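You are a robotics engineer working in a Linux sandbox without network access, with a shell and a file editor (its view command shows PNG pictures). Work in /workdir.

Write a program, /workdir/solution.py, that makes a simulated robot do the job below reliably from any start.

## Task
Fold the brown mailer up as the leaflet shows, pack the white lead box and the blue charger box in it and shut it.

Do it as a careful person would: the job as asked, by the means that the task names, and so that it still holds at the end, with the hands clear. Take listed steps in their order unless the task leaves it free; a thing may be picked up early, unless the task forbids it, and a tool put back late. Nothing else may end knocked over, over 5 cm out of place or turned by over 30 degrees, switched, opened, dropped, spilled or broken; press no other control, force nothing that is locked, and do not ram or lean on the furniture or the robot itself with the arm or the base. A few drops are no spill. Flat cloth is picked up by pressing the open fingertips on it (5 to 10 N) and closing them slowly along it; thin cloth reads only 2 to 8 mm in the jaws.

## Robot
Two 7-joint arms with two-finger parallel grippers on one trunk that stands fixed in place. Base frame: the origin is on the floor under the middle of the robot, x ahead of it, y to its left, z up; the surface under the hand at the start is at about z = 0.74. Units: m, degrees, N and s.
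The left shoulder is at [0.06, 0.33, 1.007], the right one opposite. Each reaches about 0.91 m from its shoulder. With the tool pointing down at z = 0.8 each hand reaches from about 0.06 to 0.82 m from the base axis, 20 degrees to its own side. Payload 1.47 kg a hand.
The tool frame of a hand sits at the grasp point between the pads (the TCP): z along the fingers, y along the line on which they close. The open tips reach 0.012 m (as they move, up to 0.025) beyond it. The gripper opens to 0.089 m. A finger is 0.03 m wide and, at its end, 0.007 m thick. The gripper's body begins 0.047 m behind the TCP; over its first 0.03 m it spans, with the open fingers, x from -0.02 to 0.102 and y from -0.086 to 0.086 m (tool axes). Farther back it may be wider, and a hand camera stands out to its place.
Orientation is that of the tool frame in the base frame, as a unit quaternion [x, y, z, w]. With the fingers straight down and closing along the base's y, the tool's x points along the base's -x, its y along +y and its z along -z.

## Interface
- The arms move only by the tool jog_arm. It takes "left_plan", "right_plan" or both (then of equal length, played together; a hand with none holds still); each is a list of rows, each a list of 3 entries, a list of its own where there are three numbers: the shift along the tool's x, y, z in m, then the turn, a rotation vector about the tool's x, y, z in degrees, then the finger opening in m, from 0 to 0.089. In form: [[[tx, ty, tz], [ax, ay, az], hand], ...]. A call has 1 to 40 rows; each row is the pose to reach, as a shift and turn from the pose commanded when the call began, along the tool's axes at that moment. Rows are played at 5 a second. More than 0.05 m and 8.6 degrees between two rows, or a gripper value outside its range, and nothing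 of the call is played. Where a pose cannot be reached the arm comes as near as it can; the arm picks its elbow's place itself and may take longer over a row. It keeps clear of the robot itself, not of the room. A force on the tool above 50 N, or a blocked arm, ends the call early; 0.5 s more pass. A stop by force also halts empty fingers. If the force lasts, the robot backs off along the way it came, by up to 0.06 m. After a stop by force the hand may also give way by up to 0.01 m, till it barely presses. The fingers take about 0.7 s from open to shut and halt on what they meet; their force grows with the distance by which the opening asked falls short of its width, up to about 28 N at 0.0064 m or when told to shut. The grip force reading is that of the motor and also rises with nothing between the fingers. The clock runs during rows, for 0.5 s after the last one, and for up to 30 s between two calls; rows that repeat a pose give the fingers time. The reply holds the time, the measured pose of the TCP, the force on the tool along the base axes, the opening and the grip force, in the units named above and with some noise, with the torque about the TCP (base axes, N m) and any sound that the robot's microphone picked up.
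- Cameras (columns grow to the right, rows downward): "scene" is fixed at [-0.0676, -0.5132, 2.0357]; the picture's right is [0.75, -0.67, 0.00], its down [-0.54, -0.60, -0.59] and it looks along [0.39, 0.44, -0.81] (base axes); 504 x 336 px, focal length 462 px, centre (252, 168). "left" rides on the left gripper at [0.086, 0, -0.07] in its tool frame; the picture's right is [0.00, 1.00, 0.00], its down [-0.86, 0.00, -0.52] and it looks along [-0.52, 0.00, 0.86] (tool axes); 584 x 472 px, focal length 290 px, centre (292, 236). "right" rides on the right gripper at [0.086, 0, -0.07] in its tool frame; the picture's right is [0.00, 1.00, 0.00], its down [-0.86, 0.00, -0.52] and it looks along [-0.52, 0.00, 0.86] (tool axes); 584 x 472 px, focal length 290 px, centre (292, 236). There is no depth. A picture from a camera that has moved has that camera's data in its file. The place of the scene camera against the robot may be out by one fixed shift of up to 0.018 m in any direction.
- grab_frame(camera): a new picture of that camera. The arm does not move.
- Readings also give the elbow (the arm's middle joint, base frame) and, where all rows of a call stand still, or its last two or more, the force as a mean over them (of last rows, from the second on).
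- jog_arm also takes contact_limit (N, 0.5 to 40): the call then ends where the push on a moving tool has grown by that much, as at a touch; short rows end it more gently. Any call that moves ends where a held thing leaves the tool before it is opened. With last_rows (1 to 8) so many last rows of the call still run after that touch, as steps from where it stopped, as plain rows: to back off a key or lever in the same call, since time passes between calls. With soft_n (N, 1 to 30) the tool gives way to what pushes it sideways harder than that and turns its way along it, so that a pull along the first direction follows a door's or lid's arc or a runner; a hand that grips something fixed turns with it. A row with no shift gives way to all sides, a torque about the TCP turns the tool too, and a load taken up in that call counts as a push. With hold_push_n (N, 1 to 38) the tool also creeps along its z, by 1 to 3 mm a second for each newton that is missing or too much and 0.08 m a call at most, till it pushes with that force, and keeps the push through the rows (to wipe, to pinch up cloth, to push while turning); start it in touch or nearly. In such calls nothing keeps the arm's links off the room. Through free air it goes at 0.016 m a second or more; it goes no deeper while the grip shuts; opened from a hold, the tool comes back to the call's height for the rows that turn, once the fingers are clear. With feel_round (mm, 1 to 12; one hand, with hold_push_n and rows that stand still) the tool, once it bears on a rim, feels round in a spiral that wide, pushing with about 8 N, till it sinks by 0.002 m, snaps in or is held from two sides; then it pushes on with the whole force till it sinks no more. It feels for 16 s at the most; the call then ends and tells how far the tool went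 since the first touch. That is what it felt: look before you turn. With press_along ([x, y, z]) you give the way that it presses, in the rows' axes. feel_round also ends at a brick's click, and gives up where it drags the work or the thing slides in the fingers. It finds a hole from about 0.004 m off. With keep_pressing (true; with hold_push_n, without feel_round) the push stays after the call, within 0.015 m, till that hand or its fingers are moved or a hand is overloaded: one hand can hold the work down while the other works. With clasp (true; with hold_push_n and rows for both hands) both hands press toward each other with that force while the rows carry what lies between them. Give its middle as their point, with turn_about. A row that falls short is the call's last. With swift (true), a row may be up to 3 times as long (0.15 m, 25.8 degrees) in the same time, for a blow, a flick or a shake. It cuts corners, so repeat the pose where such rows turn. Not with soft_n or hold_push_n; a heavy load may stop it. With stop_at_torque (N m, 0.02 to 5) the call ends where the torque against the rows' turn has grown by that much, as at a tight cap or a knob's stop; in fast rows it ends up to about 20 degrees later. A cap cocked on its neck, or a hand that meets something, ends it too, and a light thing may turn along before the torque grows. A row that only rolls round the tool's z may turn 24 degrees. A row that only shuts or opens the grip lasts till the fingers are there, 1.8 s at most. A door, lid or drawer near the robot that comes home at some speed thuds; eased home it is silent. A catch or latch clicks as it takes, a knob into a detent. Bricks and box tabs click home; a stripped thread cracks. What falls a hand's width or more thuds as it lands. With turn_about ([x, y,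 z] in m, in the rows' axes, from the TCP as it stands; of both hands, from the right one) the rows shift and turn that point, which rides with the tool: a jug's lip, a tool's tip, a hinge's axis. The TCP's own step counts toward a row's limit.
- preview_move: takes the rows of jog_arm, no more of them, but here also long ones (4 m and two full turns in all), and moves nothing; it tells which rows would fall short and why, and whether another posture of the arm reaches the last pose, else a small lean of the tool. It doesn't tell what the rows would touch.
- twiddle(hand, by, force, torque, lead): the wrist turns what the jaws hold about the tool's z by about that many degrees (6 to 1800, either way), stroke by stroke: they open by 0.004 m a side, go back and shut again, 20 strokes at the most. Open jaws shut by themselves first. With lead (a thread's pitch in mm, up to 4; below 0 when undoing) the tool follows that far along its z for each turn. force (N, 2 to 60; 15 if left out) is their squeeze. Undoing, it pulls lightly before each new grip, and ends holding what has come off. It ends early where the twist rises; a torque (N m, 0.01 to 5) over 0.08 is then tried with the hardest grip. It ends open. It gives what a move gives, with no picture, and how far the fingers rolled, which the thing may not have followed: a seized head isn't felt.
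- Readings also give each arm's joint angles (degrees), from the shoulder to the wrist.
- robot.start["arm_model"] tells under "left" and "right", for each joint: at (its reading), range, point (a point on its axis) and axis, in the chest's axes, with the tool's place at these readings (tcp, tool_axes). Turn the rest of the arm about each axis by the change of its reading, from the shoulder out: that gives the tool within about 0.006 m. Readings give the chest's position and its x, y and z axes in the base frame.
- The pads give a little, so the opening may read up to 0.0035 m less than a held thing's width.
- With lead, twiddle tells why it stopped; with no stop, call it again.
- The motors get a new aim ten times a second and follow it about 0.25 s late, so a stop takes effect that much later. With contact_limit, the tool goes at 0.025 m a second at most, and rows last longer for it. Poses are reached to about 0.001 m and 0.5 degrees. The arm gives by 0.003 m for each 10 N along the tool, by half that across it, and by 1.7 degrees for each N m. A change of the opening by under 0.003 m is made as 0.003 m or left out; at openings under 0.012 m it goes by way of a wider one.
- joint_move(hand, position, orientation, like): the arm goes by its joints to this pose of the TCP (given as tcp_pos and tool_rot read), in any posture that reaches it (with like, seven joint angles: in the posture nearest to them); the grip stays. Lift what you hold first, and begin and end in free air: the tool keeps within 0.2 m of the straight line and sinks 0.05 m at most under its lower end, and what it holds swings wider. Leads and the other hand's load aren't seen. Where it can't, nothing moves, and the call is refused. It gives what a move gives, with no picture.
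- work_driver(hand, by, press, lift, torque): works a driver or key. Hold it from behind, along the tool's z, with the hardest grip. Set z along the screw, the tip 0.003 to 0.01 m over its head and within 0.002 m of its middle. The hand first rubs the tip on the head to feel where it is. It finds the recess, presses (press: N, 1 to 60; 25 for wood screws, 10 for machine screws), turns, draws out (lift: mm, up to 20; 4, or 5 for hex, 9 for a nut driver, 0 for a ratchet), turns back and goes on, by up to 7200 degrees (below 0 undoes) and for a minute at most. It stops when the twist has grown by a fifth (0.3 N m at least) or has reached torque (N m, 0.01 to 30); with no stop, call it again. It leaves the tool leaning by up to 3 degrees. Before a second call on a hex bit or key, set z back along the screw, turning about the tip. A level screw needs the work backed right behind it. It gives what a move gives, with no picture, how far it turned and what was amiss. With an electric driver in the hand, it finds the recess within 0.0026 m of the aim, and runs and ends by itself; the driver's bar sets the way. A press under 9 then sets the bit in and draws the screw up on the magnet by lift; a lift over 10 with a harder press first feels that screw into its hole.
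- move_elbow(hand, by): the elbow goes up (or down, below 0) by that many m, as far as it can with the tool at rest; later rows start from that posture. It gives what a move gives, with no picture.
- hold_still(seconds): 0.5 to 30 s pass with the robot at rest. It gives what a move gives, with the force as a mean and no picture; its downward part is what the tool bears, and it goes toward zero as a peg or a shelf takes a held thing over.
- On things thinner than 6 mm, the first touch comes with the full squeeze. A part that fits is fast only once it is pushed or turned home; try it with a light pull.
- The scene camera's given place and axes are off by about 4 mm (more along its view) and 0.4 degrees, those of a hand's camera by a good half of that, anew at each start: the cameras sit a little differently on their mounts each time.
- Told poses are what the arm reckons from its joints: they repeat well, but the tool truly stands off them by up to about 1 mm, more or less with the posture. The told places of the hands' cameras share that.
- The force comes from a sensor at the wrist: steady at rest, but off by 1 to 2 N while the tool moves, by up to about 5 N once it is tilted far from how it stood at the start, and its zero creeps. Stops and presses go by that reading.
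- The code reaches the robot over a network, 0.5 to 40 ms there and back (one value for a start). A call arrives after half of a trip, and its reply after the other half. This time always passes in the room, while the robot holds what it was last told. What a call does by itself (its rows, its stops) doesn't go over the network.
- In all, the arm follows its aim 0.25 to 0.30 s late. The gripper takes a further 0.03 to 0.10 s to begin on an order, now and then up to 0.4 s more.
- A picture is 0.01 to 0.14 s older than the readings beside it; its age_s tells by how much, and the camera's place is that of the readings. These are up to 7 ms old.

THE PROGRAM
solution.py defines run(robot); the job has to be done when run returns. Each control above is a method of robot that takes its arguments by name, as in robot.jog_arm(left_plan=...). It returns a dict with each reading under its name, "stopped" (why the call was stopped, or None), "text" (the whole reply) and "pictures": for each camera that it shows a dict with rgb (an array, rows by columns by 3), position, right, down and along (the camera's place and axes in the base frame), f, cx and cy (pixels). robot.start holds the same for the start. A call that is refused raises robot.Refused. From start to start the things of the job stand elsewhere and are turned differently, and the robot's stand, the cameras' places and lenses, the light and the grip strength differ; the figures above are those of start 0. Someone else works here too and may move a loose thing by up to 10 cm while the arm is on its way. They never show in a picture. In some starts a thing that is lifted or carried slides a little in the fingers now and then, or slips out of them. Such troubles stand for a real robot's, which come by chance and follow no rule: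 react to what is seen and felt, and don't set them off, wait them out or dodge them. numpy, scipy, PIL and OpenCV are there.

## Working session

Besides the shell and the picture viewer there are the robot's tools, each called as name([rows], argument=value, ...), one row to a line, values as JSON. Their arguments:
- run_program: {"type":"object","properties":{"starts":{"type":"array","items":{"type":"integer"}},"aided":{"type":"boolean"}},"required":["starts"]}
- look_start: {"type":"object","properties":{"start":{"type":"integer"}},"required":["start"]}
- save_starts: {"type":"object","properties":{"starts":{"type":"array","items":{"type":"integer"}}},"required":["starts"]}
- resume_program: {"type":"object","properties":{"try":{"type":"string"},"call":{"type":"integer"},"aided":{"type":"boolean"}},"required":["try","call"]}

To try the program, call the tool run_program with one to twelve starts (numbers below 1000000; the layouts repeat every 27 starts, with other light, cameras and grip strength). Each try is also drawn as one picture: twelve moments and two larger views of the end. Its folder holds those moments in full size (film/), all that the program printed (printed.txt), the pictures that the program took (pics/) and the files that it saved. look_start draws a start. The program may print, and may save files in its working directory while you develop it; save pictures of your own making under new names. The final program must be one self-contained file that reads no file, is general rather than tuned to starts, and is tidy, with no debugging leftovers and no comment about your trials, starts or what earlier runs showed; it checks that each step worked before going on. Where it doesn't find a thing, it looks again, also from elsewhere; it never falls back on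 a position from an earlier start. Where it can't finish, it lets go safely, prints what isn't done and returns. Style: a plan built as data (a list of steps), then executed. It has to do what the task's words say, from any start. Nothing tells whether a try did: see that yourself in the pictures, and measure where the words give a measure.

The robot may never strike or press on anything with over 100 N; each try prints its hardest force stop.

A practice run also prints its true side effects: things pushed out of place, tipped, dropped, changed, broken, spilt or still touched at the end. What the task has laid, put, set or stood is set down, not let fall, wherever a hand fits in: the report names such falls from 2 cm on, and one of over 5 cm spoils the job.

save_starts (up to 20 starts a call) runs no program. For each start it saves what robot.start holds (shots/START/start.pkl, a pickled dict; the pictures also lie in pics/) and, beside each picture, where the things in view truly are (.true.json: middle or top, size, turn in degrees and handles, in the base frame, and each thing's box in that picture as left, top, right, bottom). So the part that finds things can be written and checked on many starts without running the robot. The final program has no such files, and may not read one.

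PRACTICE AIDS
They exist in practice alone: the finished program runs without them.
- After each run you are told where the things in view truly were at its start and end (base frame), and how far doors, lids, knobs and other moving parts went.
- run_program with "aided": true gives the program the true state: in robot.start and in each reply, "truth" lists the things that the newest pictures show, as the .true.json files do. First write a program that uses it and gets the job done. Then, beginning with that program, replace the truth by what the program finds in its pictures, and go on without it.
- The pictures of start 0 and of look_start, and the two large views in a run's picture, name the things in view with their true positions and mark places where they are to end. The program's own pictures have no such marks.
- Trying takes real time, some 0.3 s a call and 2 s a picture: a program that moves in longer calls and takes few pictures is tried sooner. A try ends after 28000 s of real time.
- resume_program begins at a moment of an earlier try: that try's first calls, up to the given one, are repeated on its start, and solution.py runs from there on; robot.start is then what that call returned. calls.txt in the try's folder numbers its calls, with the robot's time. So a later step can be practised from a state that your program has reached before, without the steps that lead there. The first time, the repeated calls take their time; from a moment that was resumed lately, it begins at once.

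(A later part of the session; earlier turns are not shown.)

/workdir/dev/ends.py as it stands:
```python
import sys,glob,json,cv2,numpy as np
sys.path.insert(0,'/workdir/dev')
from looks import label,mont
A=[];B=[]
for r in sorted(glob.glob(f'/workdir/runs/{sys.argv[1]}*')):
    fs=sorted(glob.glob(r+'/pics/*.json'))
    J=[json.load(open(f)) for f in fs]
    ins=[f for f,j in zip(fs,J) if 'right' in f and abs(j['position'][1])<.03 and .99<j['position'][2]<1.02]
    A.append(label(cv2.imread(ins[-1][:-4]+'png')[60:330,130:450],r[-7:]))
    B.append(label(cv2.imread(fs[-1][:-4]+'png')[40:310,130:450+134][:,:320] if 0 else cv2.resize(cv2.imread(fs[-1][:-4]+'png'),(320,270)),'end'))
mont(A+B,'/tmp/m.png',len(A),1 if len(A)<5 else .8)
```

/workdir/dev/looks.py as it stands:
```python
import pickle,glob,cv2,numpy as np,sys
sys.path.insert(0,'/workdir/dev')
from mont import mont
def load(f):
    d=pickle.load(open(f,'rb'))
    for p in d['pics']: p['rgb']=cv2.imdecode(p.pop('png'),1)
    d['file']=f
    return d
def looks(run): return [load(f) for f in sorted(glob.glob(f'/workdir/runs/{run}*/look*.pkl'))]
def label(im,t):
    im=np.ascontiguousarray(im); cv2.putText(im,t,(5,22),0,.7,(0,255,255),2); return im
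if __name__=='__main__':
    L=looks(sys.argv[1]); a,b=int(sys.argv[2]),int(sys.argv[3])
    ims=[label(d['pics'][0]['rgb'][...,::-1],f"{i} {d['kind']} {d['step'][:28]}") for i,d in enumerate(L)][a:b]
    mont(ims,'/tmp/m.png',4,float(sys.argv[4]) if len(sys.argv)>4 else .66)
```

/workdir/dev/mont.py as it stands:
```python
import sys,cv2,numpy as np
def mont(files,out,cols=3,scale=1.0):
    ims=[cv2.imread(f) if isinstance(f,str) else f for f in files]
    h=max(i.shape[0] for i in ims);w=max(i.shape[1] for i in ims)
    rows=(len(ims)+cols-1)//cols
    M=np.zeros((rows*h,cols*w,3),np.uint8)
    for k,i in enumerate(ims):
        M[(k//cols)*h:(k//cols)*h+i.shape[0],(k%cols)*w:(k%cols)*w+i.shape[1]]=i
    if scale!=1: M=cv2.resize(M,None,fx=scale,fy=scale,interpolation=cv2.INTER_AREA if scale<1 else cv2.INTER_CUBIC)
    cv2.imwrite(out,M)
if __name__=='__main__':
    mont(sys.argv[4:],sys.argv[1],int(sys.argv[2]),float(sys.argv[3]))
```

View /workdir/runs/097_start20/film.png

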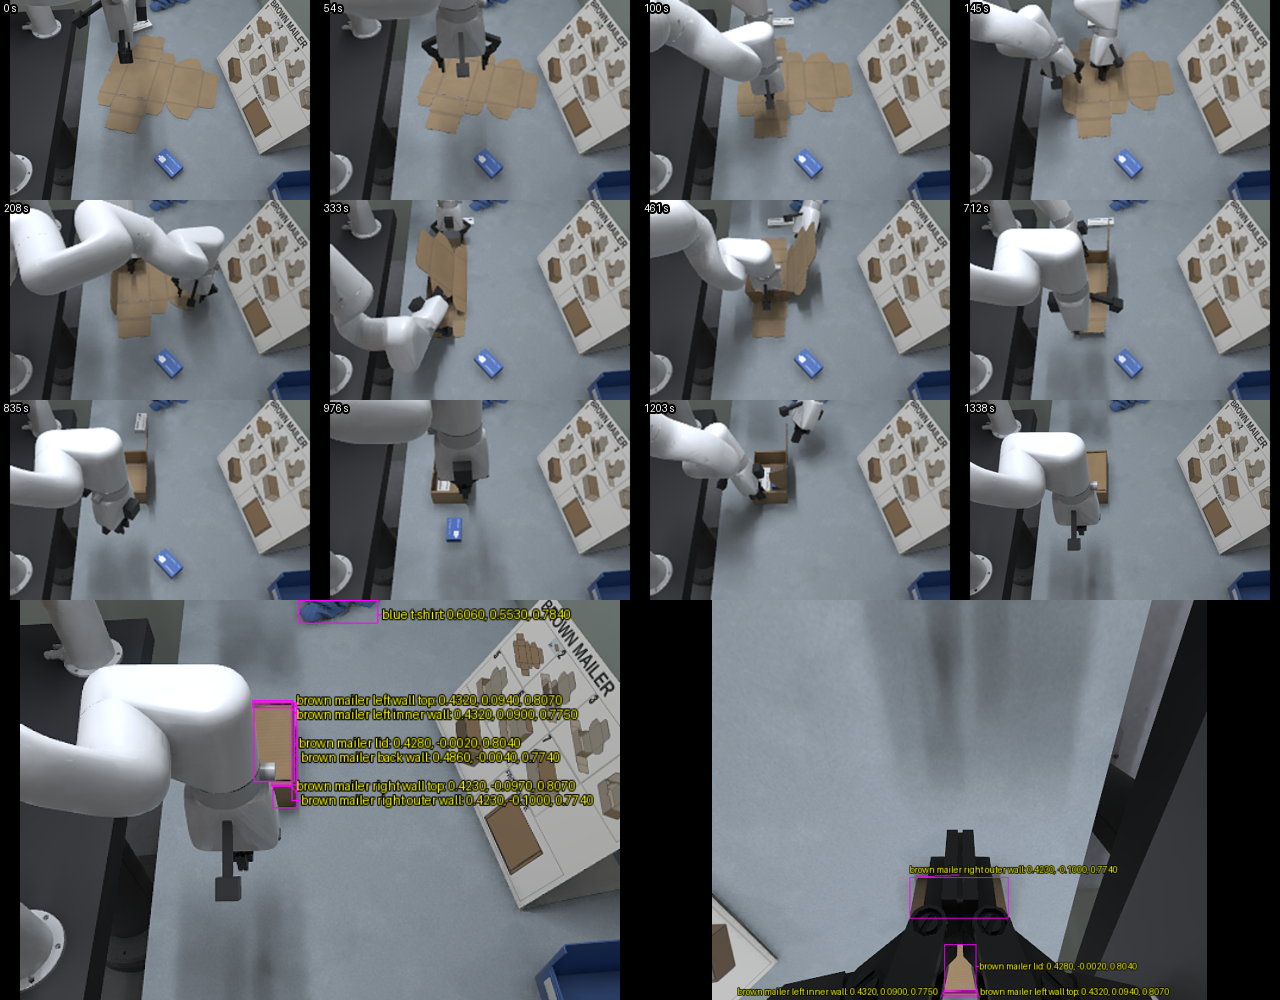

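run_program(starts=[22,23,24,25,26])

```text
start 22: the program ran to its end; ended at 1202 s after 529 calls; force stops 0; side effects: none; picture: runs/098_start22/film.png
truly, at the start (base frame, m): brown mailer middle [0.58, 0.185, 0.741], turned -163.0 degrees; white lead box middle [0.581, 0.486, 0.749], turned 65.0 degrees; brown mailer inside top [0.581, 0.181, 0.743], turned -163.0 degrees; blue charger box middle [0.593, -0.241, 0.751], turned -34.0 degrees; brown mailer right lid wing middle [0.526, -0.021, 0.741], turned to 0.0 degrees (shut 90.0, open 0.0); brown mailer right back ear middle [0.49, 0.064, 0.741], turned to 0.0 degrees (shut 90.0, open 0.0); brown mailer lid middle [0.632, 0.011, 0.741], turned to -0.0 degrees (shut 90.0, open 0.0); brown mailer right front ear middle [0.438, 0.236, 0.741], turned to -0.0 degrees (shut 90.0, open 0.0); brown mailer tuck flap middle [0.657, -0.072, 0.741], turned to -0.0 degrees (shut 90.0, open 0.0); brown mailer right inner wall middle [0.387, 0.127, 0.741], turned to 0.0 degrees (shut 90.0, open 0.0); brown mailer right wall top middle [0.42, 0.137, 0.741], turned to 0.0 degrees (shut 90.0, open 0.0); brown mailer front wall middle [0.554, 0.272, 0.741], turned to 0.0 degrees (shut 90.0, open 0.0); brown mailer right outer wall middle [0.455, 0.147, 0.741], turned to -0.0 degrees (shut 90.0, open 0.0); brown mailer back wall middle [0.607, 0.097, 0.741], turned to -0.0 degrees (shut 90.0, open 0.0); brown mailer left front ear middle [0.67, 0.306, 0.741], turned to -0.0 degrees (shut 90.0, open 0.0); brown mailer left lid wing middle [0.739, 0.042, 0.741], turned to 0.0 degrees (shut 90.0, open 0.0)
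truly, at the end (base frame, m): brown mailer left wall top middle [0.438, 0.094, 0.807], turned to 84.9 degrees (shut 90.0, open 0.0); brown mailer right wall top middle [0.428, -0.096, 0.807], turned to 87.0 degrees (shut 90.0, open 0.0); brown mailer left outer wall middle [0.438, 0.097, 0.774], turned to 89.6 degrees (shut 90.0, open 0.0); brown mailer right outer wall middle [0.428, -0.099, 0.774], turned to 89.6 degrees (shut 90.0, open 0.0); brown mailer left inner wall middle [0.438, 0.09, 0.775], turned to 94.4 degrees (shut 90.0, open 0.0); brown mailer left lid wing middle [0.438, 0.086, 0.78], turned to 89.6 degrees (shut 90.0, open 0.0); brown mailer right lid wing middle [0.429, -0.088, 0.78], turned to 89.1 degrees (shut 90.0, open 0.0); brown mailer right inner wall middle [0.428, -0.092, 0.775], turned to 92.3 degrees (shut 90.0, open 0.0); brown mailer lid middle [0.434, -0.001, 0.804], turned to 91.1 degrees (shut 90.0, open 0.0); brown mailer back wall middle [0.491, -0.004, 0.774], turned to 91.1 degrees (shut 90.0, open 0.0); brown mailer tuck flap middle [0.377, 0.002, 0.773], turned to 88.5 degrees (shut 90.0, open 0.0); brown mailer front wall middle [0.374, 0.002, 0.774], turned to 89.3 degrees (shut 90.0, open 0.0)
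truly, parts that move: brown mailer right lid wing turns from 90 (shut) to 0 (open) degrees: 0 at the start, -0.2 to 151.9 on the way, 89.1 at the end; brown mailer right back ear turns from 90 (shut) to 0 (open) degrees: 0 at the start, -3.3 to 146.6 on the way, 89.5 at the end; brown mailer lid turns from 90 (shut) to 0 (open) degrees: -0 at the start, -6.1 to 91.2 on the way, 91.1 at the end; brown mailer right front ear turns from 90 (shut) to 0 (open) degrees: -0 at the start, -0.5 to 149.1 on the way, 89.5 at the end; brown mailer tuck flap turns from 90 (shut) to 0 (open) degrees: -0 at the start, -0 to 94.7 on the way, 88.5 at the end; brown mailer right inner wall turns from 90 (shut) to 0 (open) degrees: 0 at the start, 0 to 127.9 on the way, 92.3 at the end; brown mailer right wall top turns from 90 (shut) to 0 (open) degrees: 0 at the start, -0.2 to 89.7 on the way, 87 at the end; brown mailer front wall turns from 90 (shut) to 0 (open) degrees: 0 at the start, 0 to 134.4 on the way, 89.3 at the end
The mailer is packed and shut.

start 23: the program ran to its end; ended at 1251 s after 549 calls; force stops 0; side effects: none; picture: runs/098_start23/film.png
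truly, at the start (base frame, m): brown mailer middle [0.441, 0.077, 0.741], turned -121.0 degrees; white lead box middle [0.526, 0.397, 0.749], turned -41.0 degrees; brown mailer inside top [0.444, 0.075, 0.743], turned -121.0 degrees; blue charger box middle [0.564, -0.267, 0.751], turned -71.0 degrees; brown mailer right back ear middle [0.455, -0.073, 0.741], turned to 0.0 degrees (shut 90.0, open 0.0); brown mailer right lid wing middle [0.539, -0.112, 0.741], turned to 0.0 degrees (shut 90.0, open 0.0); brown mailer right wall top middle [0.354, -0.065, 0.741], turned to 0.0 degrees (shut 90.0, open 0.0); brown mailer right inner wall middle [0.336, -0.095, 0.741], turned to 0.0 degrees (shut 90.0, open 0.0); brown mailer right outer wall middle [0.373, -0.035, 0.741], turned to -0.0 degrees (shut 90.0, open 0.0); brown mailer lid middle [0.596, -0.017, 0.741], turned to -0.0 degrees (shut 90.0, open 0.0); brown mailer back wall middle [0.519, 0.03, 0.741], turned to -0.0 degrees (shut 90.0, open 0.0); brown mailer left inner wall middle [0.546, 0.25, 0.741], turned to 0.0 degrees (shut 90.0, open 0.0); brown mailer left wall top middle [0.527, 0.22, 0.741], turned to 0.0 degrees (shut 90.0, open 0.0); brown mailer tuck flap middle [0.67, -0.061, 0.741], turned to -0.0 degrees (shut 90.0, open 0.0); brown mailer right front ear middle [0.301, 0.021, 0.741], turned to -0.0 degrees (shut 90.0, open 0.0); brown mailer left outer wall middle [0.509, 0.189, 0.741], turned to -0.0 degrees (shut 90.0, open 0.0)
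truly, at the end (base frame, m): brown mailer right wall top middle [0.427, -0.096, 0.807], turned to 86.7 degrees (shut 90.0, open 0.0); brown mailer left wall top middle [0.429, 0.094, 0.807], turned to 84.6 degrees (shut 90.0, open 0.0); brown mailer right outer wall middle [0.427, -0.099, 0.774], turned to 89.6 degrees (shut 90.0, open 0.0); brown mailer right inner wall middle [0.427, -0.092, 0.775], turned to 92.6 degrees (shut 90.0, open 0.0); brown mailer right lid wing middle [0.428, -0.088, 0.78], turned to 89.6 degrees (shut 90.0, open 0.0); brown mailer left outer wall middle [0.429, 0.098, 0.774], turned to 89.6 degrees (shut 90.0, open 0.0); brown mailer left inner wall middle [0.429, 0.091, 0.775], turned to 94.8 degrees (shut 90.0, open 0.0); brown mailer left lid wing middle [0.429, 0.086, 0.78], turned to 89.4 degrees (shut 90.0, open 0.0); brown mailer lid middle [0.428, -0.001, 0.804], turned to 91.1 degrees (shut 90.0, open 0.0); brown mailer tuck flap middle [0.371, 0.0, 0.773], turned to 88.5 degrees (shut 90.0, open 0.0); brown mailer front wall middle [0.368, 0.0, 0.774], turned to 89.3 degrees (shut 90.0, open 0.0); brown mailer back wall middle [0.486, -0.001, 0.774], turned to 91.1 degrees (shut 90.0, open 0.0)
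truly, parts that move: brown mailer right back ear turns from 90 (shut) to 0 (open) degrees: 0 at the start, -1.9 to 149.1 on the way, 89.5 at the end; brown mailer right lid wing turns from 90 (shut) to 0 (open) degrees: 0 at the start, -0.8 to 153.8 on the way, 89.6 at the end; brown mailer right wall top turns from 90 (shut) to 0 (open) degrees: 0 at the start, -0.1 to 89.5 on the way, 86.7 at the end; brown mailer right inner wall turns from 90 (shut) to 0 (open) degrees: 0 at the start, 0 to 125.4 on the way, 92.6 at the end; brown mailer right outer wall turns from 90 (shut) to 0 (open) degrees: -0 at the start, -0 to 90.4 on the way, 89.6 at the end; brown mailer lid turns from 90 (shut) to 0 (open) degrees: -0 at the start, -6.7 to 91.2 on the way, 91.1 at the end; brown mailer back wall turns from 90 (shut) to 0 (open) degrees: -0 at the start, -0 to 91.1 on the way, 91.1 at the end; brown mailer left inner wall turns from 90 (shut) to 0 (open) degrees: 0 at the start, 0 to 130.2 on the way, 94.8 at the end
Could not make room on the right: the box slipped out of the fingers
The mailer is packed and shut.

start 24: the program ran to its end; ended at 1135 s after 492 calls; force stops 0; side effects: none; picture: runs/098_start24/film.png
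truly, at the start (base frame, m): brown mailer middle [0.362, 0.024, 0.741], turned -101.0 degrees; white lead box middle [0.513, 0.363, 0.749], turned 25.0 degrees; brown mailer inside top [0.366, 0.023, 0.743], turned -101.0 degrees; blue charger box middle [0.504, -0.311, 0.751], turned -175.0 degrees; brown mailer left wall top middle [0.393, 0.188, 0.741], turned to 0.0 degrees (shut 90.0, open 0.0); brown mailer left inner wall middle [0.4, 0.223, 0.741], turned to 0.0 degrees (shut 90.0, open 0.0); brown mailer left outer wall middle [0.386, 0.153, 0.741], turned to -0.0 degrees (shut 90.0, open 0.0); brown mailer left back ear middle [0.473, 0.126, 0.741], turned to 0.0 degrees (shut 90.0, open 0.0); brown mailer right back ear middle [0.428, -0.112, 0.741], turned to 0.0 degrees (shut 90.0, open 0.0); brown mailer left front ear middle [0.296, 0.16, 0.741], turned to -0.0 degrees (shut 90.0, open 0.0); brown mailer right wall top middle [0.331, -0.14, 0.741], turned to 0.0 degrees (shut 90.0, open 0.0); brown mailer right inner wall middle [0.324, -0.175, 0.741], turned to 0.0 degrees (shut 90.0, open 0.0); brown mailer right lid wing middle [0.52, -0.119, 0.741], turned to 0.0 degrees (shut 90.0, open 0.0); brown mailer right outer wall middle [0.337, -0.105, 0.741], turned to -0.0 degrees (shut 90.0, open 0.0); brown mailer left lid wing middle [0.561, 0.099, 0.741], turned to 0.0 degrees (shut 90.0, open 0.0); brown mailer back wall middle [0.452, 0.007, 0.741], turned to -0.0 degrees (shut 90.0, open 0.0)
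truly, at the end (base frame, m): brown mailer left wall top middle [0.411, 0.098, 0.807], turned to 83.5 degrees (shut 90.0, open 0.0); brown mailer right wall top middle [0.408, -0.092, 0.807], turned to 87.7 degrees (shut 90.0, open 0.0); brown mailer left outer wall middle [0.411, 0.101, 0.774], turned to 89.6 degrees (shut 90.0, open 0.0); brown mailer right outer wall middle [0.408, -0.096, 0.774], turned to 89.6 degrees (shut 90.0, open 0.0); brown mailer left inner wall middle [0.411, 0.094, 0.775], turned to 95.9 degrees (shut 90.0, open 0.0); brown mailer left lid wing middle [0.412, 0.09, 0.78], turned to 89.1 degrees (shut 90.0, open 0.0); brown mailer right inner wall middle [0.408, -0.088, 0.775], turned to 91.7 degrees (shut 90.0, open 0.0); brown mailer right lid wing middle [0.409, -0.084, 0.78], turned to 89.9 degrees (shut 90.0, open 0.0); brown mailer lid middle [0.41, 0.003, 0.804], turned to 91.1 degrees (shut 90.0, open 0.0); brown mailer back wall middle [0.468, 0.002, 0.774], turned to 91.1 degrees (shut 90.0, open 0.0); brown mailer tuck flap middle [0.353, 0.004, 0.773], turned to 88.5 degrees (shut 90.0, open 0.0); brown mailer front wall middle [0.35, 0.004, 0.774], turned to 89.3 degrees (shut 90.0, open 0.0); blue t-shirt middle [0.606, 0.603, 0.784], its own corners (two of the hem, then the upper outer ends) [[0.513, 0.595, 0.743], [0.617, 0.621, 0.742], [0.526, 0.478, 0.752], [0.538, 0.662, 0.741]], the middle of its top edge [0.716, 0.572, 0.744], 12% lying open
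truly, parts that move: brown mailer left wall top turns from 90 (shut) to 0 (open) degrees: 0 at the start, -0.2 to 88.3 on the way, 83.5 at the end; brown mailer left inner wall turns from 90 (shut) to 0 (open) degrees: 0 at the start, 0 to 131.2 on the way, 95.9 at the end; brown mailer left outer wall turns from 90 (shut) to 0 (open) degrees: -0 at the start, -1 to 99.4 on the way, 89.6 at the end; brown mailer left back ear turns from 90 (shut) to 0 (open) degrees: 0 at the start, -1.8 to 146 on the way, 89.5 at the end; brown mailer right back ear turns from 90 (shut) to 0 (open) degrees: 0 at the start, -1.9 to 147.1 on the way, 89.5 at the end; brown mailer left front ear turns from 90 (shut) to 0 (open) degrees: -0 at the start, -0.2 to 148.2 on the way, 89.5 at the end; brown mailer right wall top turns from 90 (shut) to 0 (open) degrees: 0 at the start, -0.2 to 90.3 on the way, 87.7 at the end; brown mailer right inner wall turns from 90 (shut) to 0 (open) degrees: 0 at the start, 0 to 127.9 on the way, 91.7 at the end
The mailer is packed and shut.

start 25: the program ran to its end; ended at 1176 s after 512 calls; force stops 0; side effects: none; picture: runs/098_start25/film.png
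truly, at the start (base frame, m): brown mailer middle [0.388, -0.074, 0.741], turned -125.0 degrees; white lead box middle [0.519, 0.281, 0.749], turned -26.0 degrees; brown mailer inside top [0.392, -0.076, 0.743], turned -125.0 degrees; blue charger box middle [0.511, -0.378, 0.751], turned -75.0 degrees; brown mailer right lid wing middle [0.473, -0.27, 0.741], turned to 0.0 degrees (shut 90.0, open 0.0); brown mailer lid middle [0.537, -0.179, 0.741], turned to -0.0 degrees (shut 90.0, open 0.0); brown mailer right back ear middle [0.392, -0.225, 0.741], turned to 0.0 degrees (shut 90.0, open 0.0); brown mailer back wall middle [0.463, -0.127, 0.741], turned to -0.0 degrees (shut 90.0, open 0.0); brown mailer tuck flap middle [0.607, -0.229, 0.741], turned to -0.0 degrees (shut 90.0, open 0.0); brown mailer left wall top middle [0.485, 0.062, 0.741], turned to 0.0 degrees (shut 90.0, open 0.0); brown mailer left inner wall middle [0.505, 0.091, 0.741], turned to 0.0 degrees (shut 90.0, open 0.0); brown mailer left outer wall middle [0.464, 0.033, 0.741], turned to -0.0 degrees (shut 90.0, open 0.0); brown mailer left front ear middle [0.385, 0.077, 0.741], turned to -0.0 degrees (shut 90.0, open 0.0); brown mailer right outer wall middle [0.313, -0.181, 0.741], turned to -0.0 degrees (shut 90.0, open 0.0); brown mailer right wall top middle [0.292, -0.21, 0.741], turned to 0.0 degrees (shut 90.0, open 0.0); brown mailer left lid wing middle [0.601, -0.088, 0.741], turned to 0.0 degrees (shut 90.0, open 0.0)
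truly, at the end (base frame, m): brown mailer left wall top middle [0.419, 0.099, 0.807], turned to 85.2 degrees (shut 90.0, open 0.0); brown mailer right wall top middle [0.415, -0.092, 0.807], turned to 87.3 degrees (shut 90.0, open 0.0); brown mailer left outer wall middle [0.419, 0.102, 0.774], turned to 89.6 degrees (shut 90.0, open 0.0); brown mailer right outer wall middle [0.415, -0.095, 0.774], turned to 89.6 degrees (shut 90.0, open 0.0); brown mailer left inner wall middle [0.419, 0.095, 0.775], turned to 94.1 degrees (shut 90.0, open 0.0); brown mailer left lid wing middle [0.419, 0.091, 0.78], turned to 89.1 degrees (shut 90.0, open 0.0); brown mailer right lid wing middle [0.416, -0.084, 0.78], turned to 89.2 degrees (shut 90.0, open 0.0); brown mailer right inner wall middle [0.415, -0.088, 0.775], turned to 92.1 degrees (shut 90.0, open 0.0); brown mailer lid middle [0.417, 0.004, 0.804], turned to 91.1 degrees (shut 90.0, open 0.0); blue t-shirt middle [0.607, 0.503, 0.784], its own corners (two of the hem, then the upper outer ends) [[0.513, 0.495, 0.743], [0.617, 0.521, 0.742], [0.526, 0.378, 0.752], [0.539, 0.562, 0.741]], the middle of its top edge [0.716, 0.471, 0.744], 12% lying open; brown mailer back wall middle [0.475, 0.002, 0.774], turned to 91.1 degrees (shut 90.0, open 0.0); brown mailer tuck flap middle [0.36, 0.005, 0.773], turned to 88.5 degrees (shut 90.0, open 0.0); brown mailer front wall middle [0.357, 0.005, 0.774], turned to 89.3 degrees (shut 90.0, open 0.0); mailer leaflet middle [0.844, -0.197, 0.873], turned -103.0 degrees
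truly, parts that move: brown mailer right lid wing turns from 90 (shut) to 0 (open) degrees: 0 at the start, -0.5 to 153 on the way, 89.2 at the end; brown mailer lid turns from 90 (shut) to 0 (open) degrees: -0 at the start, -6.7 to 91.2 on the way, 91.1 at the end; brown mailer right back ear turns from 90 (shut) to 0 (open) degrees: 0 at the start, -2.9 to 146.4 on the way, 89.5 at the end; brown mailer back wall turns from 90 (shut) to 0 (open) degrees: -0 at the start, -0 to 91.1 on the way, 91.1 at the end; brown mailer tuck flap turns from 90 (shut) to 0 (open) degrees: -0 at the start, -0.1 to 95.2 on the way, 88.5 at the end; brown mailer left wall top turns from 90 (shut) to 0 (open) degrees: 0 at the start, -0.4 to 89.4 on the way, 85.2 at the end; brown mailer left inner wall turns from 90 (shut) to 0 (open) degrees: 0 at the start, 0 to 133.3 on the way, 94.1 at the end; brown mailer left outer wall turns from 90 (shut) to 0 (open) degrees: -0 at the start, -2.3 to 98.2 on the way, 89.6 at the end
The mailer is packed and shut.

start 26: the program ran to its end; ended at 1333 s after 589 calls; force stops 1, the hardest at 50 N; side effects: none; picture: runs/098_start26/film.png
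truly, at the start (base frame, m): brown mailer middle [0.46, 0.026, 0.741], turned -70.0 degrees; white lead box middle [0.501, 0.332, 0.749], turned 25.0 degrees; brown mailer inside top [0.464, 0.027, 0.743], turned -70.0 degrees; blue charger box middle [0.533, -0.283, 0.751], turned -165.0 degrees; brown mailer right inner wall middle [0.531, -0.163, 0.741], turned to 0.0 degrees (shut 90.0, open 0.0); brown mailer right wall top middle [0.518, -0.13, 0.741], turned to 0.0 degrees (shut 90.0, open 0.0); brown mailer right outer wall middle [0.506, -0.097, 0.741], turned to -0.0 degrees (shut 90.0, open 0.0); brown mailer right front ear middle [0.418, -0.119, 0.741], turned to -0.0 degrees (shut 90.0, open 0.0); brown mailer left inner wall middle [0.39, 0.215, 0.741], turned to 0.0 degrees (shut 90.0, open 0.0); brown mailer left wall top middle [0.402, 0.182, 0.741], turned to 0.0 degrees (shut 90.0, open 0.0); brown mailer left back ear middle [0.502, 0.171, 0.741], turned to 0.0 degrees (shut 90.0, open 0.0); brown mailer right back ear middle [0.587, -0.056, 0.741], turned to 0.0 degrees (shut 90.0, open 0.0); brown mailer left outer wall middle [0.414, 0.149, 0.741], turned to -0.0 degrees (shut 90.0, open 0.0); brown mailer left lid wing middle [0.592, 0.194, 0.741], turned to 0.0 degrees (shut 90.0, open 0.0); brown mailer left front ear middle [0.333, 0.108, 0.741], turned to -0.0 degrees (shut 90.0, open 0.0); brown mailer right lid wing middle [0.67, -0.015, 0.741], turned to 0.0 degrees (shut 90.0, open 0.0)
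truly, at the end (base frame, m): brown mailer right wall top middle [0.282, -0.014, 0.807], turned to 84.9 degrees (shut 90.0, open 0.0); brown mailer left wall top middle [0.314, 0.173, 0.807], turned to 88.2 degrees (shut 90.0, open 0.0); brown mailer right outer wall middle [0.282, -0.018, 0.774], turned to 89.6 degrees (shut 90.0, open 0.0); brown mailer left outer wall middle [0.315, 0.177, 0.774], turned to 89.6 degrees (shut 90.0, open 0.0); brown mailer right inner wall middle [0.283, -0.011, 0.775], turned to 94.5 degrees (shut 90.0, open 0.0); brown mailer right lid wing middle [0.284, -0.007, 0.78], turned to 89.1 degrees (shut 90.0, open 0.0); brown mailer left lid wing middle [0.314, 0.165, 0.78], turned to 89.4 degrees (shut 90.0, open 0.0); brown mailer left inner wall middle [0.314, 0.169, 0.775], turned to 91.2 degrees (shut 90.0, open 0.0); brown mailer lid middle [0.299, 0.079, 0.804], turned to 91.1 degrees (shut 90.0, open 0.0); brown mailer tuck flap middle [0.243, 0.089, 0.773], turned to 88.5 degrees (shut 90.0, open 0.0); brown mailer back wall middle [0.356, 0.07, 0.774], turned to 91.1 degrees (shut 90.0, open 0.0); brown mailer front wall middle [0.24, 0.089, 0.774], turned to 89.3 degrees (shut 90.0, open 0.0); blue t-shirt middle [0.606, 0.653, 0.784], its own corners (two of the hem, then the upper outer ends) [[0.513, 0.645, 0.743], [0.617, 0.671, 0.742], [0.526, 0.528, 0.752], [0.538, 0.712, 0.741]], the middle of its top edge [0.716, 0.622, 0.744], 12% lying open
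truly, parts that move: brown mailer right inner wall turns from 90 (shut) to 0 (open) degrees: 0 at the start, 0 to 129.4 on the way, 94.5 at the end; brown mailer right wall top turns from 90 (shut) to 0 (open) degrees: 0 at the start, 0 to 89.3 on the way, 84.9 at the end; brown mailer right outer wall turns from 90 (shut) to 0 (open) degrees: -0 at the start, -0 to 90.4 on the way, 89.6 at the end; brown mailer right front ear turns from 90 (shut) to 0 (open) degrees: -0 at the start, -1.4 to 149.4 on the way, 89.5 at the end; brown mailer left inner wall turns from 90 (shut) to 0 (open) degrees: 0 at the start, 0 to 110.2 on the way, 91.2 at the end; brown mailer left wall top turns from 90 (shut) to 0 (open) degrees: 0 at the start, -0.8 to 90.6 on the way, 88.2 at the end; brown mailer left back ear turns from 90 (shut) to 0 (open) degrees: 0 at the start, -2.4 to 149 on the way, 89.5 at the end; brown mailer right back ear turns from 90 (shut) to 0 (open) degrees: 0 at the start, -2.4 to 146.8 on the way, 89.5 at the end
Could not lift the back wall: it found no way there; nothing moved
Could not turn in the left wing: a pose is out of reach
The mailer is packed and shut.
```

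```bash
cd /workdir && python3 dev/ends.py 098 && ls runs/098_start26 runs/098_start26/film && ls runs/098_start26/pics | grep png | tr '\n' ' ' && sed -n 1,175p runs/098_start26/calls.txt | awk '{printf "%s:%s:%s  ", $1,$2,substr($4,1,4)} END{print ""}'; grep -v -E "^[0-9]+ [0-9.]+ s [a-z_]+$" runs/098_start26/calls.txt | head
```

```text
Traceback (most recent call last):
  File "/workdir/dev/ends.py", line 9, in <module>
    A.append(label(cv2.imread(ins[-1][:-4]+'png')[60:330,130:450],r[-7:]))
                              ~~~^^^^
IndexError: list index out of range
```

View /tmp/m.png

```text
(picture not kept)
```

View /workdir/runs/098_start26/film.png

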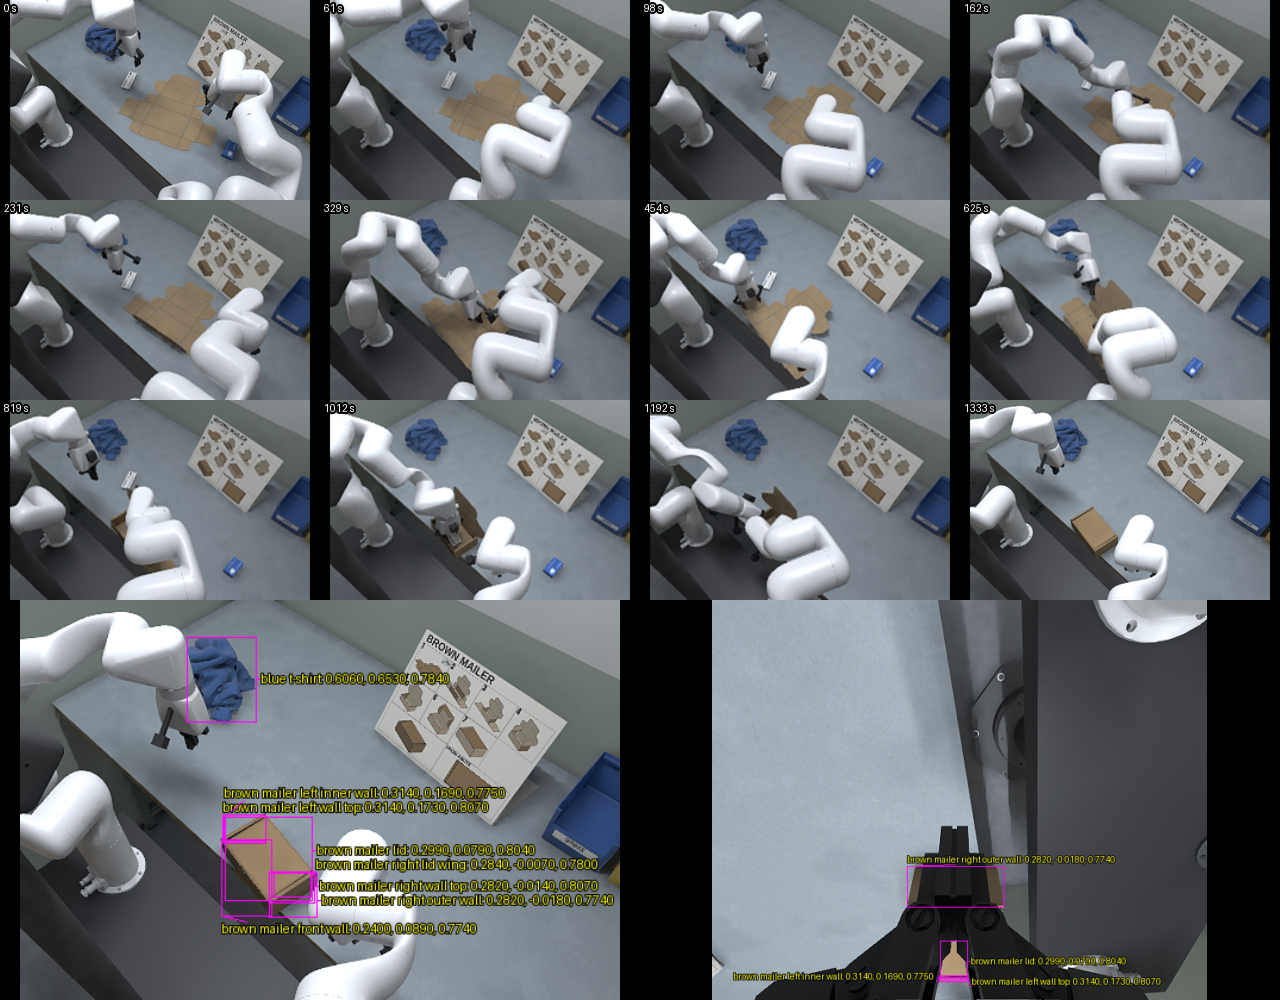

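```bash
cd /workdir && sed -i "s/abs(j\['position'\]\[1\])<.03 and/abs(j['position'][1])<.12 and/" dev/ends.py && python3 dev/ends.py 098; ls runs/098_start26 runs/098_start26/film; ls runs/098_start26/pics | grep png | tr '\n' ' ' ; sed -n 60,260p runs/098_start26/calls.txt | awk '{printf "%s:%s:%s  ", $1,$2,substr($4,1,4)} END{print ""}'; grep -v -E "^[0-9]+ [0-9.]+ s [a-z_]+$" runs/098_start26/calls.txt | head; cat dev/looks.py | head -40
```

```text
runs/098_start26:
calls.txt
film
film.png
pics
printed.txt
solution.py

runs/098_start26/film:
00_0s.png
01_61s.png
02_98s.png
03_162s.png
04_231s.png
05_329s.png
06_454s.png
07_625s.png
08_819s.png
09_1012s.png
10_1192s.png
11_1333s.png
000_left.png 000_right.png 000_scene.png 003_right.png 007_left.png 010_right.png 014_right.png 017_left.png 021_left.png 029_right.png 033_right.png 049_right.png 067_right.png 081_right.png 096_right.png 112_right.png 127_right.png 137_right.png 152_right.png 167_right.png 182_right.png 196_right.png 213_right.png 227_right.png 241_right.png 257_right.png 266_right.png 280_right.png 294_right.png 317_right.png 327_left.png 350_left.png 368_left.png 382_left.png 390_left.png 409_left.png 420_right.png 442_right.png 456_right.png 475_right.png 482_left.png 488_left.png 492_left.png 507_right.png 510_right.png 517_right.png 521_right.png 525_right.png 529_right.png 543_right.png 552_right.png 563_right.png 572_left.png 584_left.png 591_left.png 604_left.png 618_left.png 632_left.png 644_left.png 60:111.5:jog_  61:113.1:jog_  62:114.1:jog_  63:116.2:jog_  64:118.3:jog_  65:119.3:hold  66:119.4:grab  67:121.7:jog_  68:122.7:jog_  69:126.2:join  70:128.9:jog_  71:129.9:jog_  72:132.5:jog_  73:134.2:jog_  74:136.8:jog_  75:137.9:jog_  76:140.3:jog_  77:141.3:hold  78:141.3:grab  79:144.0:jog_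  80:144.9:join  81:145.6:jog_  82:148.2:jog_  83:150.2:jog_  84:151.0:jog_  85:152.9:jog_  86:161.5:jog_  87:165.0:hold  88:167.6:jog_  89:170.5:jog_  90:171.5:hold  91:171.6:grab  92:175.3:jog_  93:176.2:join  94:177.0:jog_  95:179.5:jog_  96:181.5:jog_  97:182.2:jog_  98:184.2:jog_  99:193.3:jog_  100:196.8:hold  101:199.4:jog_  102:201.8:jog_  103:202.8:hold  104:202.8:grab  105:205.8:jog_  106:206.7:jog_  107:213.5:jog_  108:219.0:hold  109:221.0:jog_  110:222.9:jog_  111:223.9:hold  112:223.9:grab  113:226.5:jog_  114:229.1:jog_  115:230.7:jog_  116:231.7:jog_  117:232.9:join  118:235.3:jog_  119:236.3:jog_  120:238.8:jog_  121:240.5:jog_  122:243.1:jog_  123:245.5:jog_  124:246.5:hold  125:246.5:grab  126:250.2:jog_  127:251.3:join  128:252.8:jog_  129:255.2:jog_  130:257.4:jog_  131:258.1:jog_  132:259.7:jog_  133:268.3:jog_  134:269.5:hold  135:271.3:jog_  136:274.0:jog_  137:275.0:hold  138:275.0:grab  139:279.1:jog_  140:280.1:join  141:281.7:jog_  142:284.1:jog_  143:286.2:jog_  144:286.9:jog_  145:288.5:jog_  146:297.3:jog_  147:300.8:hold  148:304.4:jog_  149:307.1:jog_  150:308.1:hold  151:308.1:grab  152:311.6:jog_  153:312.5:join  154:313.3:jog_  155:315.9:jog_  156:317.9:jog_  157:318.7:jog_  158:320.2:jog_  159:328.8:jog_  160:332.3:hold  161:335.9:jog_  162:339.2:jog_  163:340.2:hold  164:340.2:grab  165:343.6:jog_  166:345.6:jog_  167:346.4:jog_  168:348.9:jog_  169:350.9:jog_  170:353.6:jog_  171:356.0:jog_  172:356.9:jog_  173:359.5:jog_  174:361.3:jog_  175:363.8:jog_  176:365.5:jog_  177:366.5:hold  178:366.5:grab  179:369.8:jog_  180:370.9:join  181:371.6:jog_  182:374.2:jog_  183:376.2:jog_  184:377.0:jog_  185:378.5:jog_  186:387.1:jog_  187:390.6:hold  188:392.8:jog_  189:396.1:jog_  190:397.1:hold  191:397.1:grab  192:401.2:jog_  193:402.2:join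  194:402.9:jog_  195:405.3:jog_  196:407.3:jog_  197:408.1:jog_  198:409.6:jog_  199:418.2:jog_  200:421.7:hold  201:424.6:jog_  202:427.4:jog_  203:428.4:hold  204:428.4:grab  205:431.2:jog_  206:433.6:jog_  207:435.1:jog_  208:436.1:jog_  209:440.2:join  210:441.7:jog_  211:442.6:jog_  212:445.2:jog_  213:446.9:jog_  214:449.4:jog_  215:450.6:jog_  216:453.0:jog_  217:454.0:hold  218:454.0:grab  219:457.7:jog_  220:466.4:jog_  221:472.0:hold  222:475.9:jog_  223:477.9:jog_  224:479.8:jog_  225:480.8:hold  226:480.8:grab  227:483.1:jog_  228:484.2:join  229:487.9:jog_  230:491.1:jog_  231:492.8:jog_  232:497.7:jog_  233:503.2:hold  234:506.8:jog_  235:508.1:jog_  236:511.1:jog_  237:512.7:jog_  238:513.7:hold  239:513.7:grab  240:516.6:jog_  241:517.7:jog_  242:519.1:jog_  243:521.4:jog_  244:523.9:jog_  245:524.9:jog_  246:527.4:jog_  247:529.1:jog_  248:531.6:jog_  249:532.8:jog_  250:534.4:jog_  251:535.4:hold  252:535.4:grab  253:538.0:jog_  254:543.6:join  255:546.0:jog_  256:547.2:jog_  257:550.4:jog_  258:556.5:jog_  259:562.0:hold  260:565.0:jog_  
import pickle,glob,cv2,numpy as np,sys
sys.path.insert(0,'/workdir/dev')
from mont import mont
def load(f):
    d=pickle.load(open(f,'rb'))
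    for p in d['pics']: p['rgb']=cv2.imdecode(p.pop('png'),1)
    d['file']=f
    return d
def looks(run): return [load(f) for f in sorted(glob.glob(f'/workdir/runs/{run}*/look*.pkl'))]
def label(im,t):
    im=np.ascontiguousarray(im); cv2.putText(im,t,(5,22),0,.7,(0,255,255),2); return im
if __name__=='__main__':
    L=looks(sys.argv[1]); a,b=int(sys.argv[2]),int(sys.argv[3])
    ims=[label(d['pics'][0]['rgb'][...,::-1],f"{i} {d['kind']} {d['step'][:28]}") for i,d in enumerate(L)][a:b]
    mont(ims,'/tmp/m.png',4,float(sys.argv[4]) if len(sys.argv)>4 else .66)
```

View /tmp/m.png

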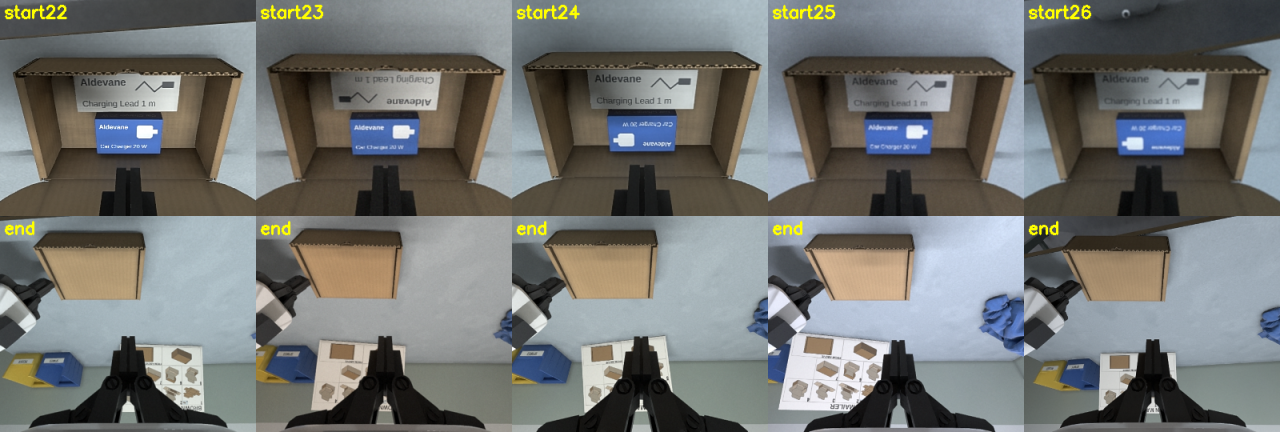

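```bash
cd /workdir && cat > /tmp/v.py <<'E'
import sys,cv2
sys.path.insert(0,'/workdir/dev')
from looks import label,mont
r='/workdir/runs/098_start26/pics/'
mont([label(cv2.imread(r+f'{n}_right.png'),n) for n in ('137','152','167','182','196','213')],'/tmp/m.png',3,.72)
E
python3 /tmp/v.py; cat dev/cfg.py; cat dev/dv.py; cat dev/H dev/G dev/R
```

```text
RESUME='/workdir/runs/095_start15/st04.pkl'; FROM=4; UNTIL=5; TRIES=1; DUMP=True; PRINT=False; TOL=1
def go(job,P,log):
    import sol, numpy as np
    A=job.arms
    for h in sol.HANDS: A.take_reading(h); A.opening[h]=0
    A.cam={'left':150,'right':-20}; job.holds={'left':sol.BASE_BEHIND_FRONT}
    job.look('right'); log(job.eyes.place)
    try: job.lift('right',sol.FRONT_EDGE,sol.front_path,{'front':22})
    except sol.Trouble as e: log(e)
"""dev wrapper: logging proxy, truth-based looks, state saving for resume"""
import sol, pickle, json, os, time, traceback, builtins, numpy as np, cv2
from sol import *
import cfg
np.set_printoptions(precision=1,suppress=True,linewidth=200)
_log=open('log.txt','a')
def log(*a): _log.write(' '.join(str(x) for x in a)+'\n'); _log.flush()
def say(*a): log('##',*a); builtins.print(*a) if cfg.PRINT else 0
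sol.print=lambda *a:(log('## !!',*a),builtins.print(*a))
NAME={'front wall':'front','back wall':'back','lid':'lid','tuck flap':'tuck'}
for s_ in HANDS:
    for a_,b_ in (('front ear','front ear'),('back ear','back ear'),('outer wall','outer'),('wall top','top'),('inner wall','inner'),('lid wing','wing')): NAME[f'{s_} {a_}']=f'{b_} {s_}'
def short(k): w=k.split(); return k if len(w)==1 else (w[0][0]+'ear' if len(w)==3 else w[0])+w[-1][0].upper()
class Proxy:
    def __init__(s,robot):
        s.r=robot; s.start=robot.start; s.Refused=robot.Refused; s.n=0; s.T={}; s.ang=dict.fromkeys(CREASES,0.); s.said=dict(s.ang); s.job=None; s.note(robot.start); s.pl=None; s.bp={}
    def note(s,r):
        for t in r.get('truth',[]) or []:
            n=t['name'].replace('brown mailer ',''); s.T[n]=t
            if 'now' in t: s.ang[NAME[n]]=t['now']
    def place(s,n='brown mailer'): t=s.T[n]; return np.array([t['centre'][0]*1000,t['centre'][1]*1000,t['yaw']])
    def __getattr__(s,name):
        f=getattr(s.r,name)
        def g(**kw):
            s.n+=1
            try: r=f(**kw)
            except Exception as e: log(s.n,name,'REFUSED',e); raise
            s.note(r); A=s.job.arms; m=''
            if name=='grab_frame' or kw.get('seconds')==.5: return r
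            for h in HANDS:
                F=A.own_axes(h).T@r[h+'_contact_force']
                if h+'_plan' in kw or kw.get('hand')==h:
                    R=Rotation.from_quat(r[h+'_tool_rot']).as_matrix(); o=r[h+'_opening']*1000
                    p=A.own_axes(h).T@(np.array(r[h+'_tcp_pos'])*1000+R[:,2]*tip_length(min(o,89))-A.origin)
                    m+=f" {h[0]}{p} F{F.round()} o{o:.0f}{'/%.0fN'%r[h+'_finger_force'] if r[h+'_finger_force']>2 else ''} j{[round(r[h+'_joint angles'][i]) for i in (0,2,6)]}"
                elif np.linalg.norm(F)>2: m+=f" |{h[0]}F{F.round()}"
            odd=[l[:140] for l in r['text'].split('\n') if not l.startswith(('left_','right_','time','chest','left joints','right joints','truth','stops so far')) and 'changed by as much' not in l and l.strip()]
            ch={k:v for k,v in s.ang.items() if abs(v-s.said[k])>cfg.TOL}; s.said.update(ch)
            m+=''.join(f' {short(k)}={v:.0f}' for k,v in ch.items())
            if 'brown mailer' in s.T:
                p=np.r_[s.place(),s.T['brown mailer'].get('tilt',0)]
                if s.pl is None or abs(p-s.pl).max()>1.5: m+=f' AT{p.round()}'; s.pl=p
            for b in ('blue charger box','white lead box'):
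                if b in s.T:
                    p=np.r_[s.place(b),s.T[b]['centre'][2]*1000-740,s.T[b].get('tilt',0)]
                    if b not in s.bp or abs(p-s.bp[b]).max()>1.5: m+=f' {b[:4]}{p.round()}'; s.bp[b]=p
            log(s.n,'t%.0f'%r['time'],name[:4] if name!='jog_arm' else '',m,'STOP' if r['stopped'] else '',odd or '')
            return r
        return g
_V=View.__init__
def _init(s,picture,mount,opening,other): s.args=(opening,other); s.raw=picture; _V(s,{**{k:picture[k] for k in ('position','right','down','along','f','cx','cy')},'rgb':np.array(picture['rgb'])},mount,opening,other)
View.__init__=_init
_fit=Eyes.fit; _bm=View.box_match; SC=[]
def fit(s,*a): r=_fit(s,*a); s.share=r[1]; return r
def bm(s,*a): r=_bm(s,*a); SC.append(r[0]); return r
Eyes.fit=fit; View.box_match=bm
class DevJob(Job):
    shot=0; depth=0; stepname=''
    def __init__(s,P):
        Job.__init__(s,P); e=s.eyes
        for name in ('follow','find','calibrate','find_box'): s.wrap(name)
    def wrap(s,name):
        f=getattr(Eyes,name)
        def g(*a):
            e=s.eyes; P=s.robot
            if s.depth: return f(e,*a)
            import copy; before=copy.deepcopy({k:v for k,v in e.__dict__.items() if not callable(v)})
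            s.depth=1; t=time.time()
            try: ok=f(e,*a)
            finally: s.depth=0
            views=a[1] if name=='find_box' else a[0]; s.shot+=1
            args=[x.name if isinstance(x,Box) else x for x in a if x is not views]
            if cfg.DUMP:
                pics=[{**{k:v for k,v in w.picture.items() if k!='rgb'},'png':cv2.imencode('.png',w.picture['rgb'])[1],'opening':w.args[0],'other':w.args[1],'hand':[h for h in HANDS if e.mounts[h] is w.mount][0]} for w in views]
                pickle.dump(dict(kind=name,pics=pics,T=P.T,ang=dict(P.ang),extra=args,step=s.stepname,n=P.n,eyes=before,reply=None),open('look%03d.pkl'%s.shot,'wb'))
            m=f'   >{s.shot} {name} {ok}'
            if name=='find_box':
                n=a[0].name; m+=f' {n[:5]} sc{max(SC[-15:]):.0f}'
                if ok:
                    m+=f' {e.boxes[n]}'
                    if n in P.T: d=e.boxes[n]-P.place(n); d[2]=wrap(d[2],180); m+=f' err{d}'
            else:
                m+=f' sh{e.share:.2f}'
                if 'brown mailer' in P.T: m+=f' err{e.place-P.place()} '+' '.join(f'{short(k)}={v:.0f}/{P.ang[k]:.0f}' for k,v in e.angles.items() if k not in e.locked and abs(v-P.ang[k])>8 or (name=='follow' and k in a[1]))
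                else: m+=f' {e.place} '+' '.join(f'{short(k)}={v:.0f}' for k,v in e.angles.items() if name=='follow' and k in a[1])
                if name=='calibrate': m+=str({h:v.round(2).tolist() for h,v in e.mounts.items()})
            log(m); return ok
        setattr(s.eyes,name,g)
def run(robot):
    P=Proxy(robot); job=DevJob(P); P.job=job; plan=PLAN
    if cfg.RESUME:
        st=pickle.load(open(cfg.RESUME,'rb')); job.arms.__dict__.update(st['arms']); job.eyes.__dict__.update(st['eyes']); job.site=st['site']; job.packed=[b for b in (WHITE_BOX,BLUE_BOX) if b.name in st.get('packed',[])]
        job.holds={h:getattr(sol,n) for h,n in st['holds'].items()}; P.n=st['n']; P.T={**st['T'],**P.T}; P.ang=st['ang']; P.said=dict(P.ang); plan=PLAN[cfg.FROM:]
    if cfg.UNTIL: plan=plan[:cfg.UNTIL-(len(PLAN)-len(plan))]
    real=sol.attempt; sol.TRIES=cfg.TRIES
    def attempt(job,step,again):
        i=[x.name for x in PLAN].index(step.name); job.stepname=step.name
        st=dict(i=i,n=P.n,T=P.T,ang=P.ang,site=job.site,eyes={k:v for k,v in job.eyes.__dict__.items() if not callable(v)},packed=[b.name for b in job.packed],arms={k:v for k,v in job.arms.__dict__.items() if k not in('robot','reply')},
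                holds={h:[n for n in dir(sol) if getattr(sol,n) is v][0] for h,v in job.holds.items()})
        if not os.path.exists('st%02d.pkl'%i): pickle.dump(st,open('st%02d.pkl'%i,'wb'))
        before=dict(P.ang); n=P.n; log('== step',i,step.name,'from call',n)
        try: real(job,step,again)
        finally: say(i,step.name,'@%d t%.0f'%(n,job.arms.reply['time']),P.place().round() if 'brown mailer' in P.T else '',' '.join(f'{short(k)}={v:.0f}' for k,v in P.ang.items() if abs(v-before[k])>2.5))
    sol.attempt=attempt
    try:
        if hasattr(cfg,'go'): cfg.go(job,P,log)
        else: sol.execute(job,plan)
    except Exception: log(traceback.format_exc()); raise
#!/bin/bash
# compact log of the last run, with the other hand's force
grep -v ' join \|[lr]\[2\(8[89]\|9[01]\)\.' $(ls -d /workdir/runs/*/ | sort -V | tail -1)/log.txt | sed 's/ j\[[^]]*\]//; s/\. / /g; s/\.\]/]/g; s/  */ /g' | cut -c1-${1:-130}
#!/bin/bash
# G run from to [width]: compact log lines between two steps
sed -n "/^== step $2 /,/^== step $3 /p" /workdir/runs/$1*/log.txt | grep -v ' join \|[lr]\[2\(89\|9[01]\)\.' | sed 's/|[lr]F\[[^]]*\]//; s/ j\[[^]]*\]//; s/\. / /g; s/\.\]/]/g; s/  */ /g; s/stopped in row//; s/the held thing left.*/LEFT/' | cut -c1-${4:-120}
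#!/bin/bash
# outcomes of the rubs of a run
for d in /workdir/runs/$1*/; do echo $d; grep -v ' join ' $d/log.txt | sed 's/|[lr]F\[[^]]*\]//; s/ j\[[^]]*\]//; s/\. / /g; s/\.\]/]/g; s/  */ /g' | awk '{t=substr($2,2)+0; if ($2 ~ /^t[0-9]/) { if (t-p>=7 && t-p<=10 && prev ~ / [2-7](\.[0-9])? ?\] F/) {print "  " $0}; p=t; prev=$0}}' | cut -c1-100; done
```

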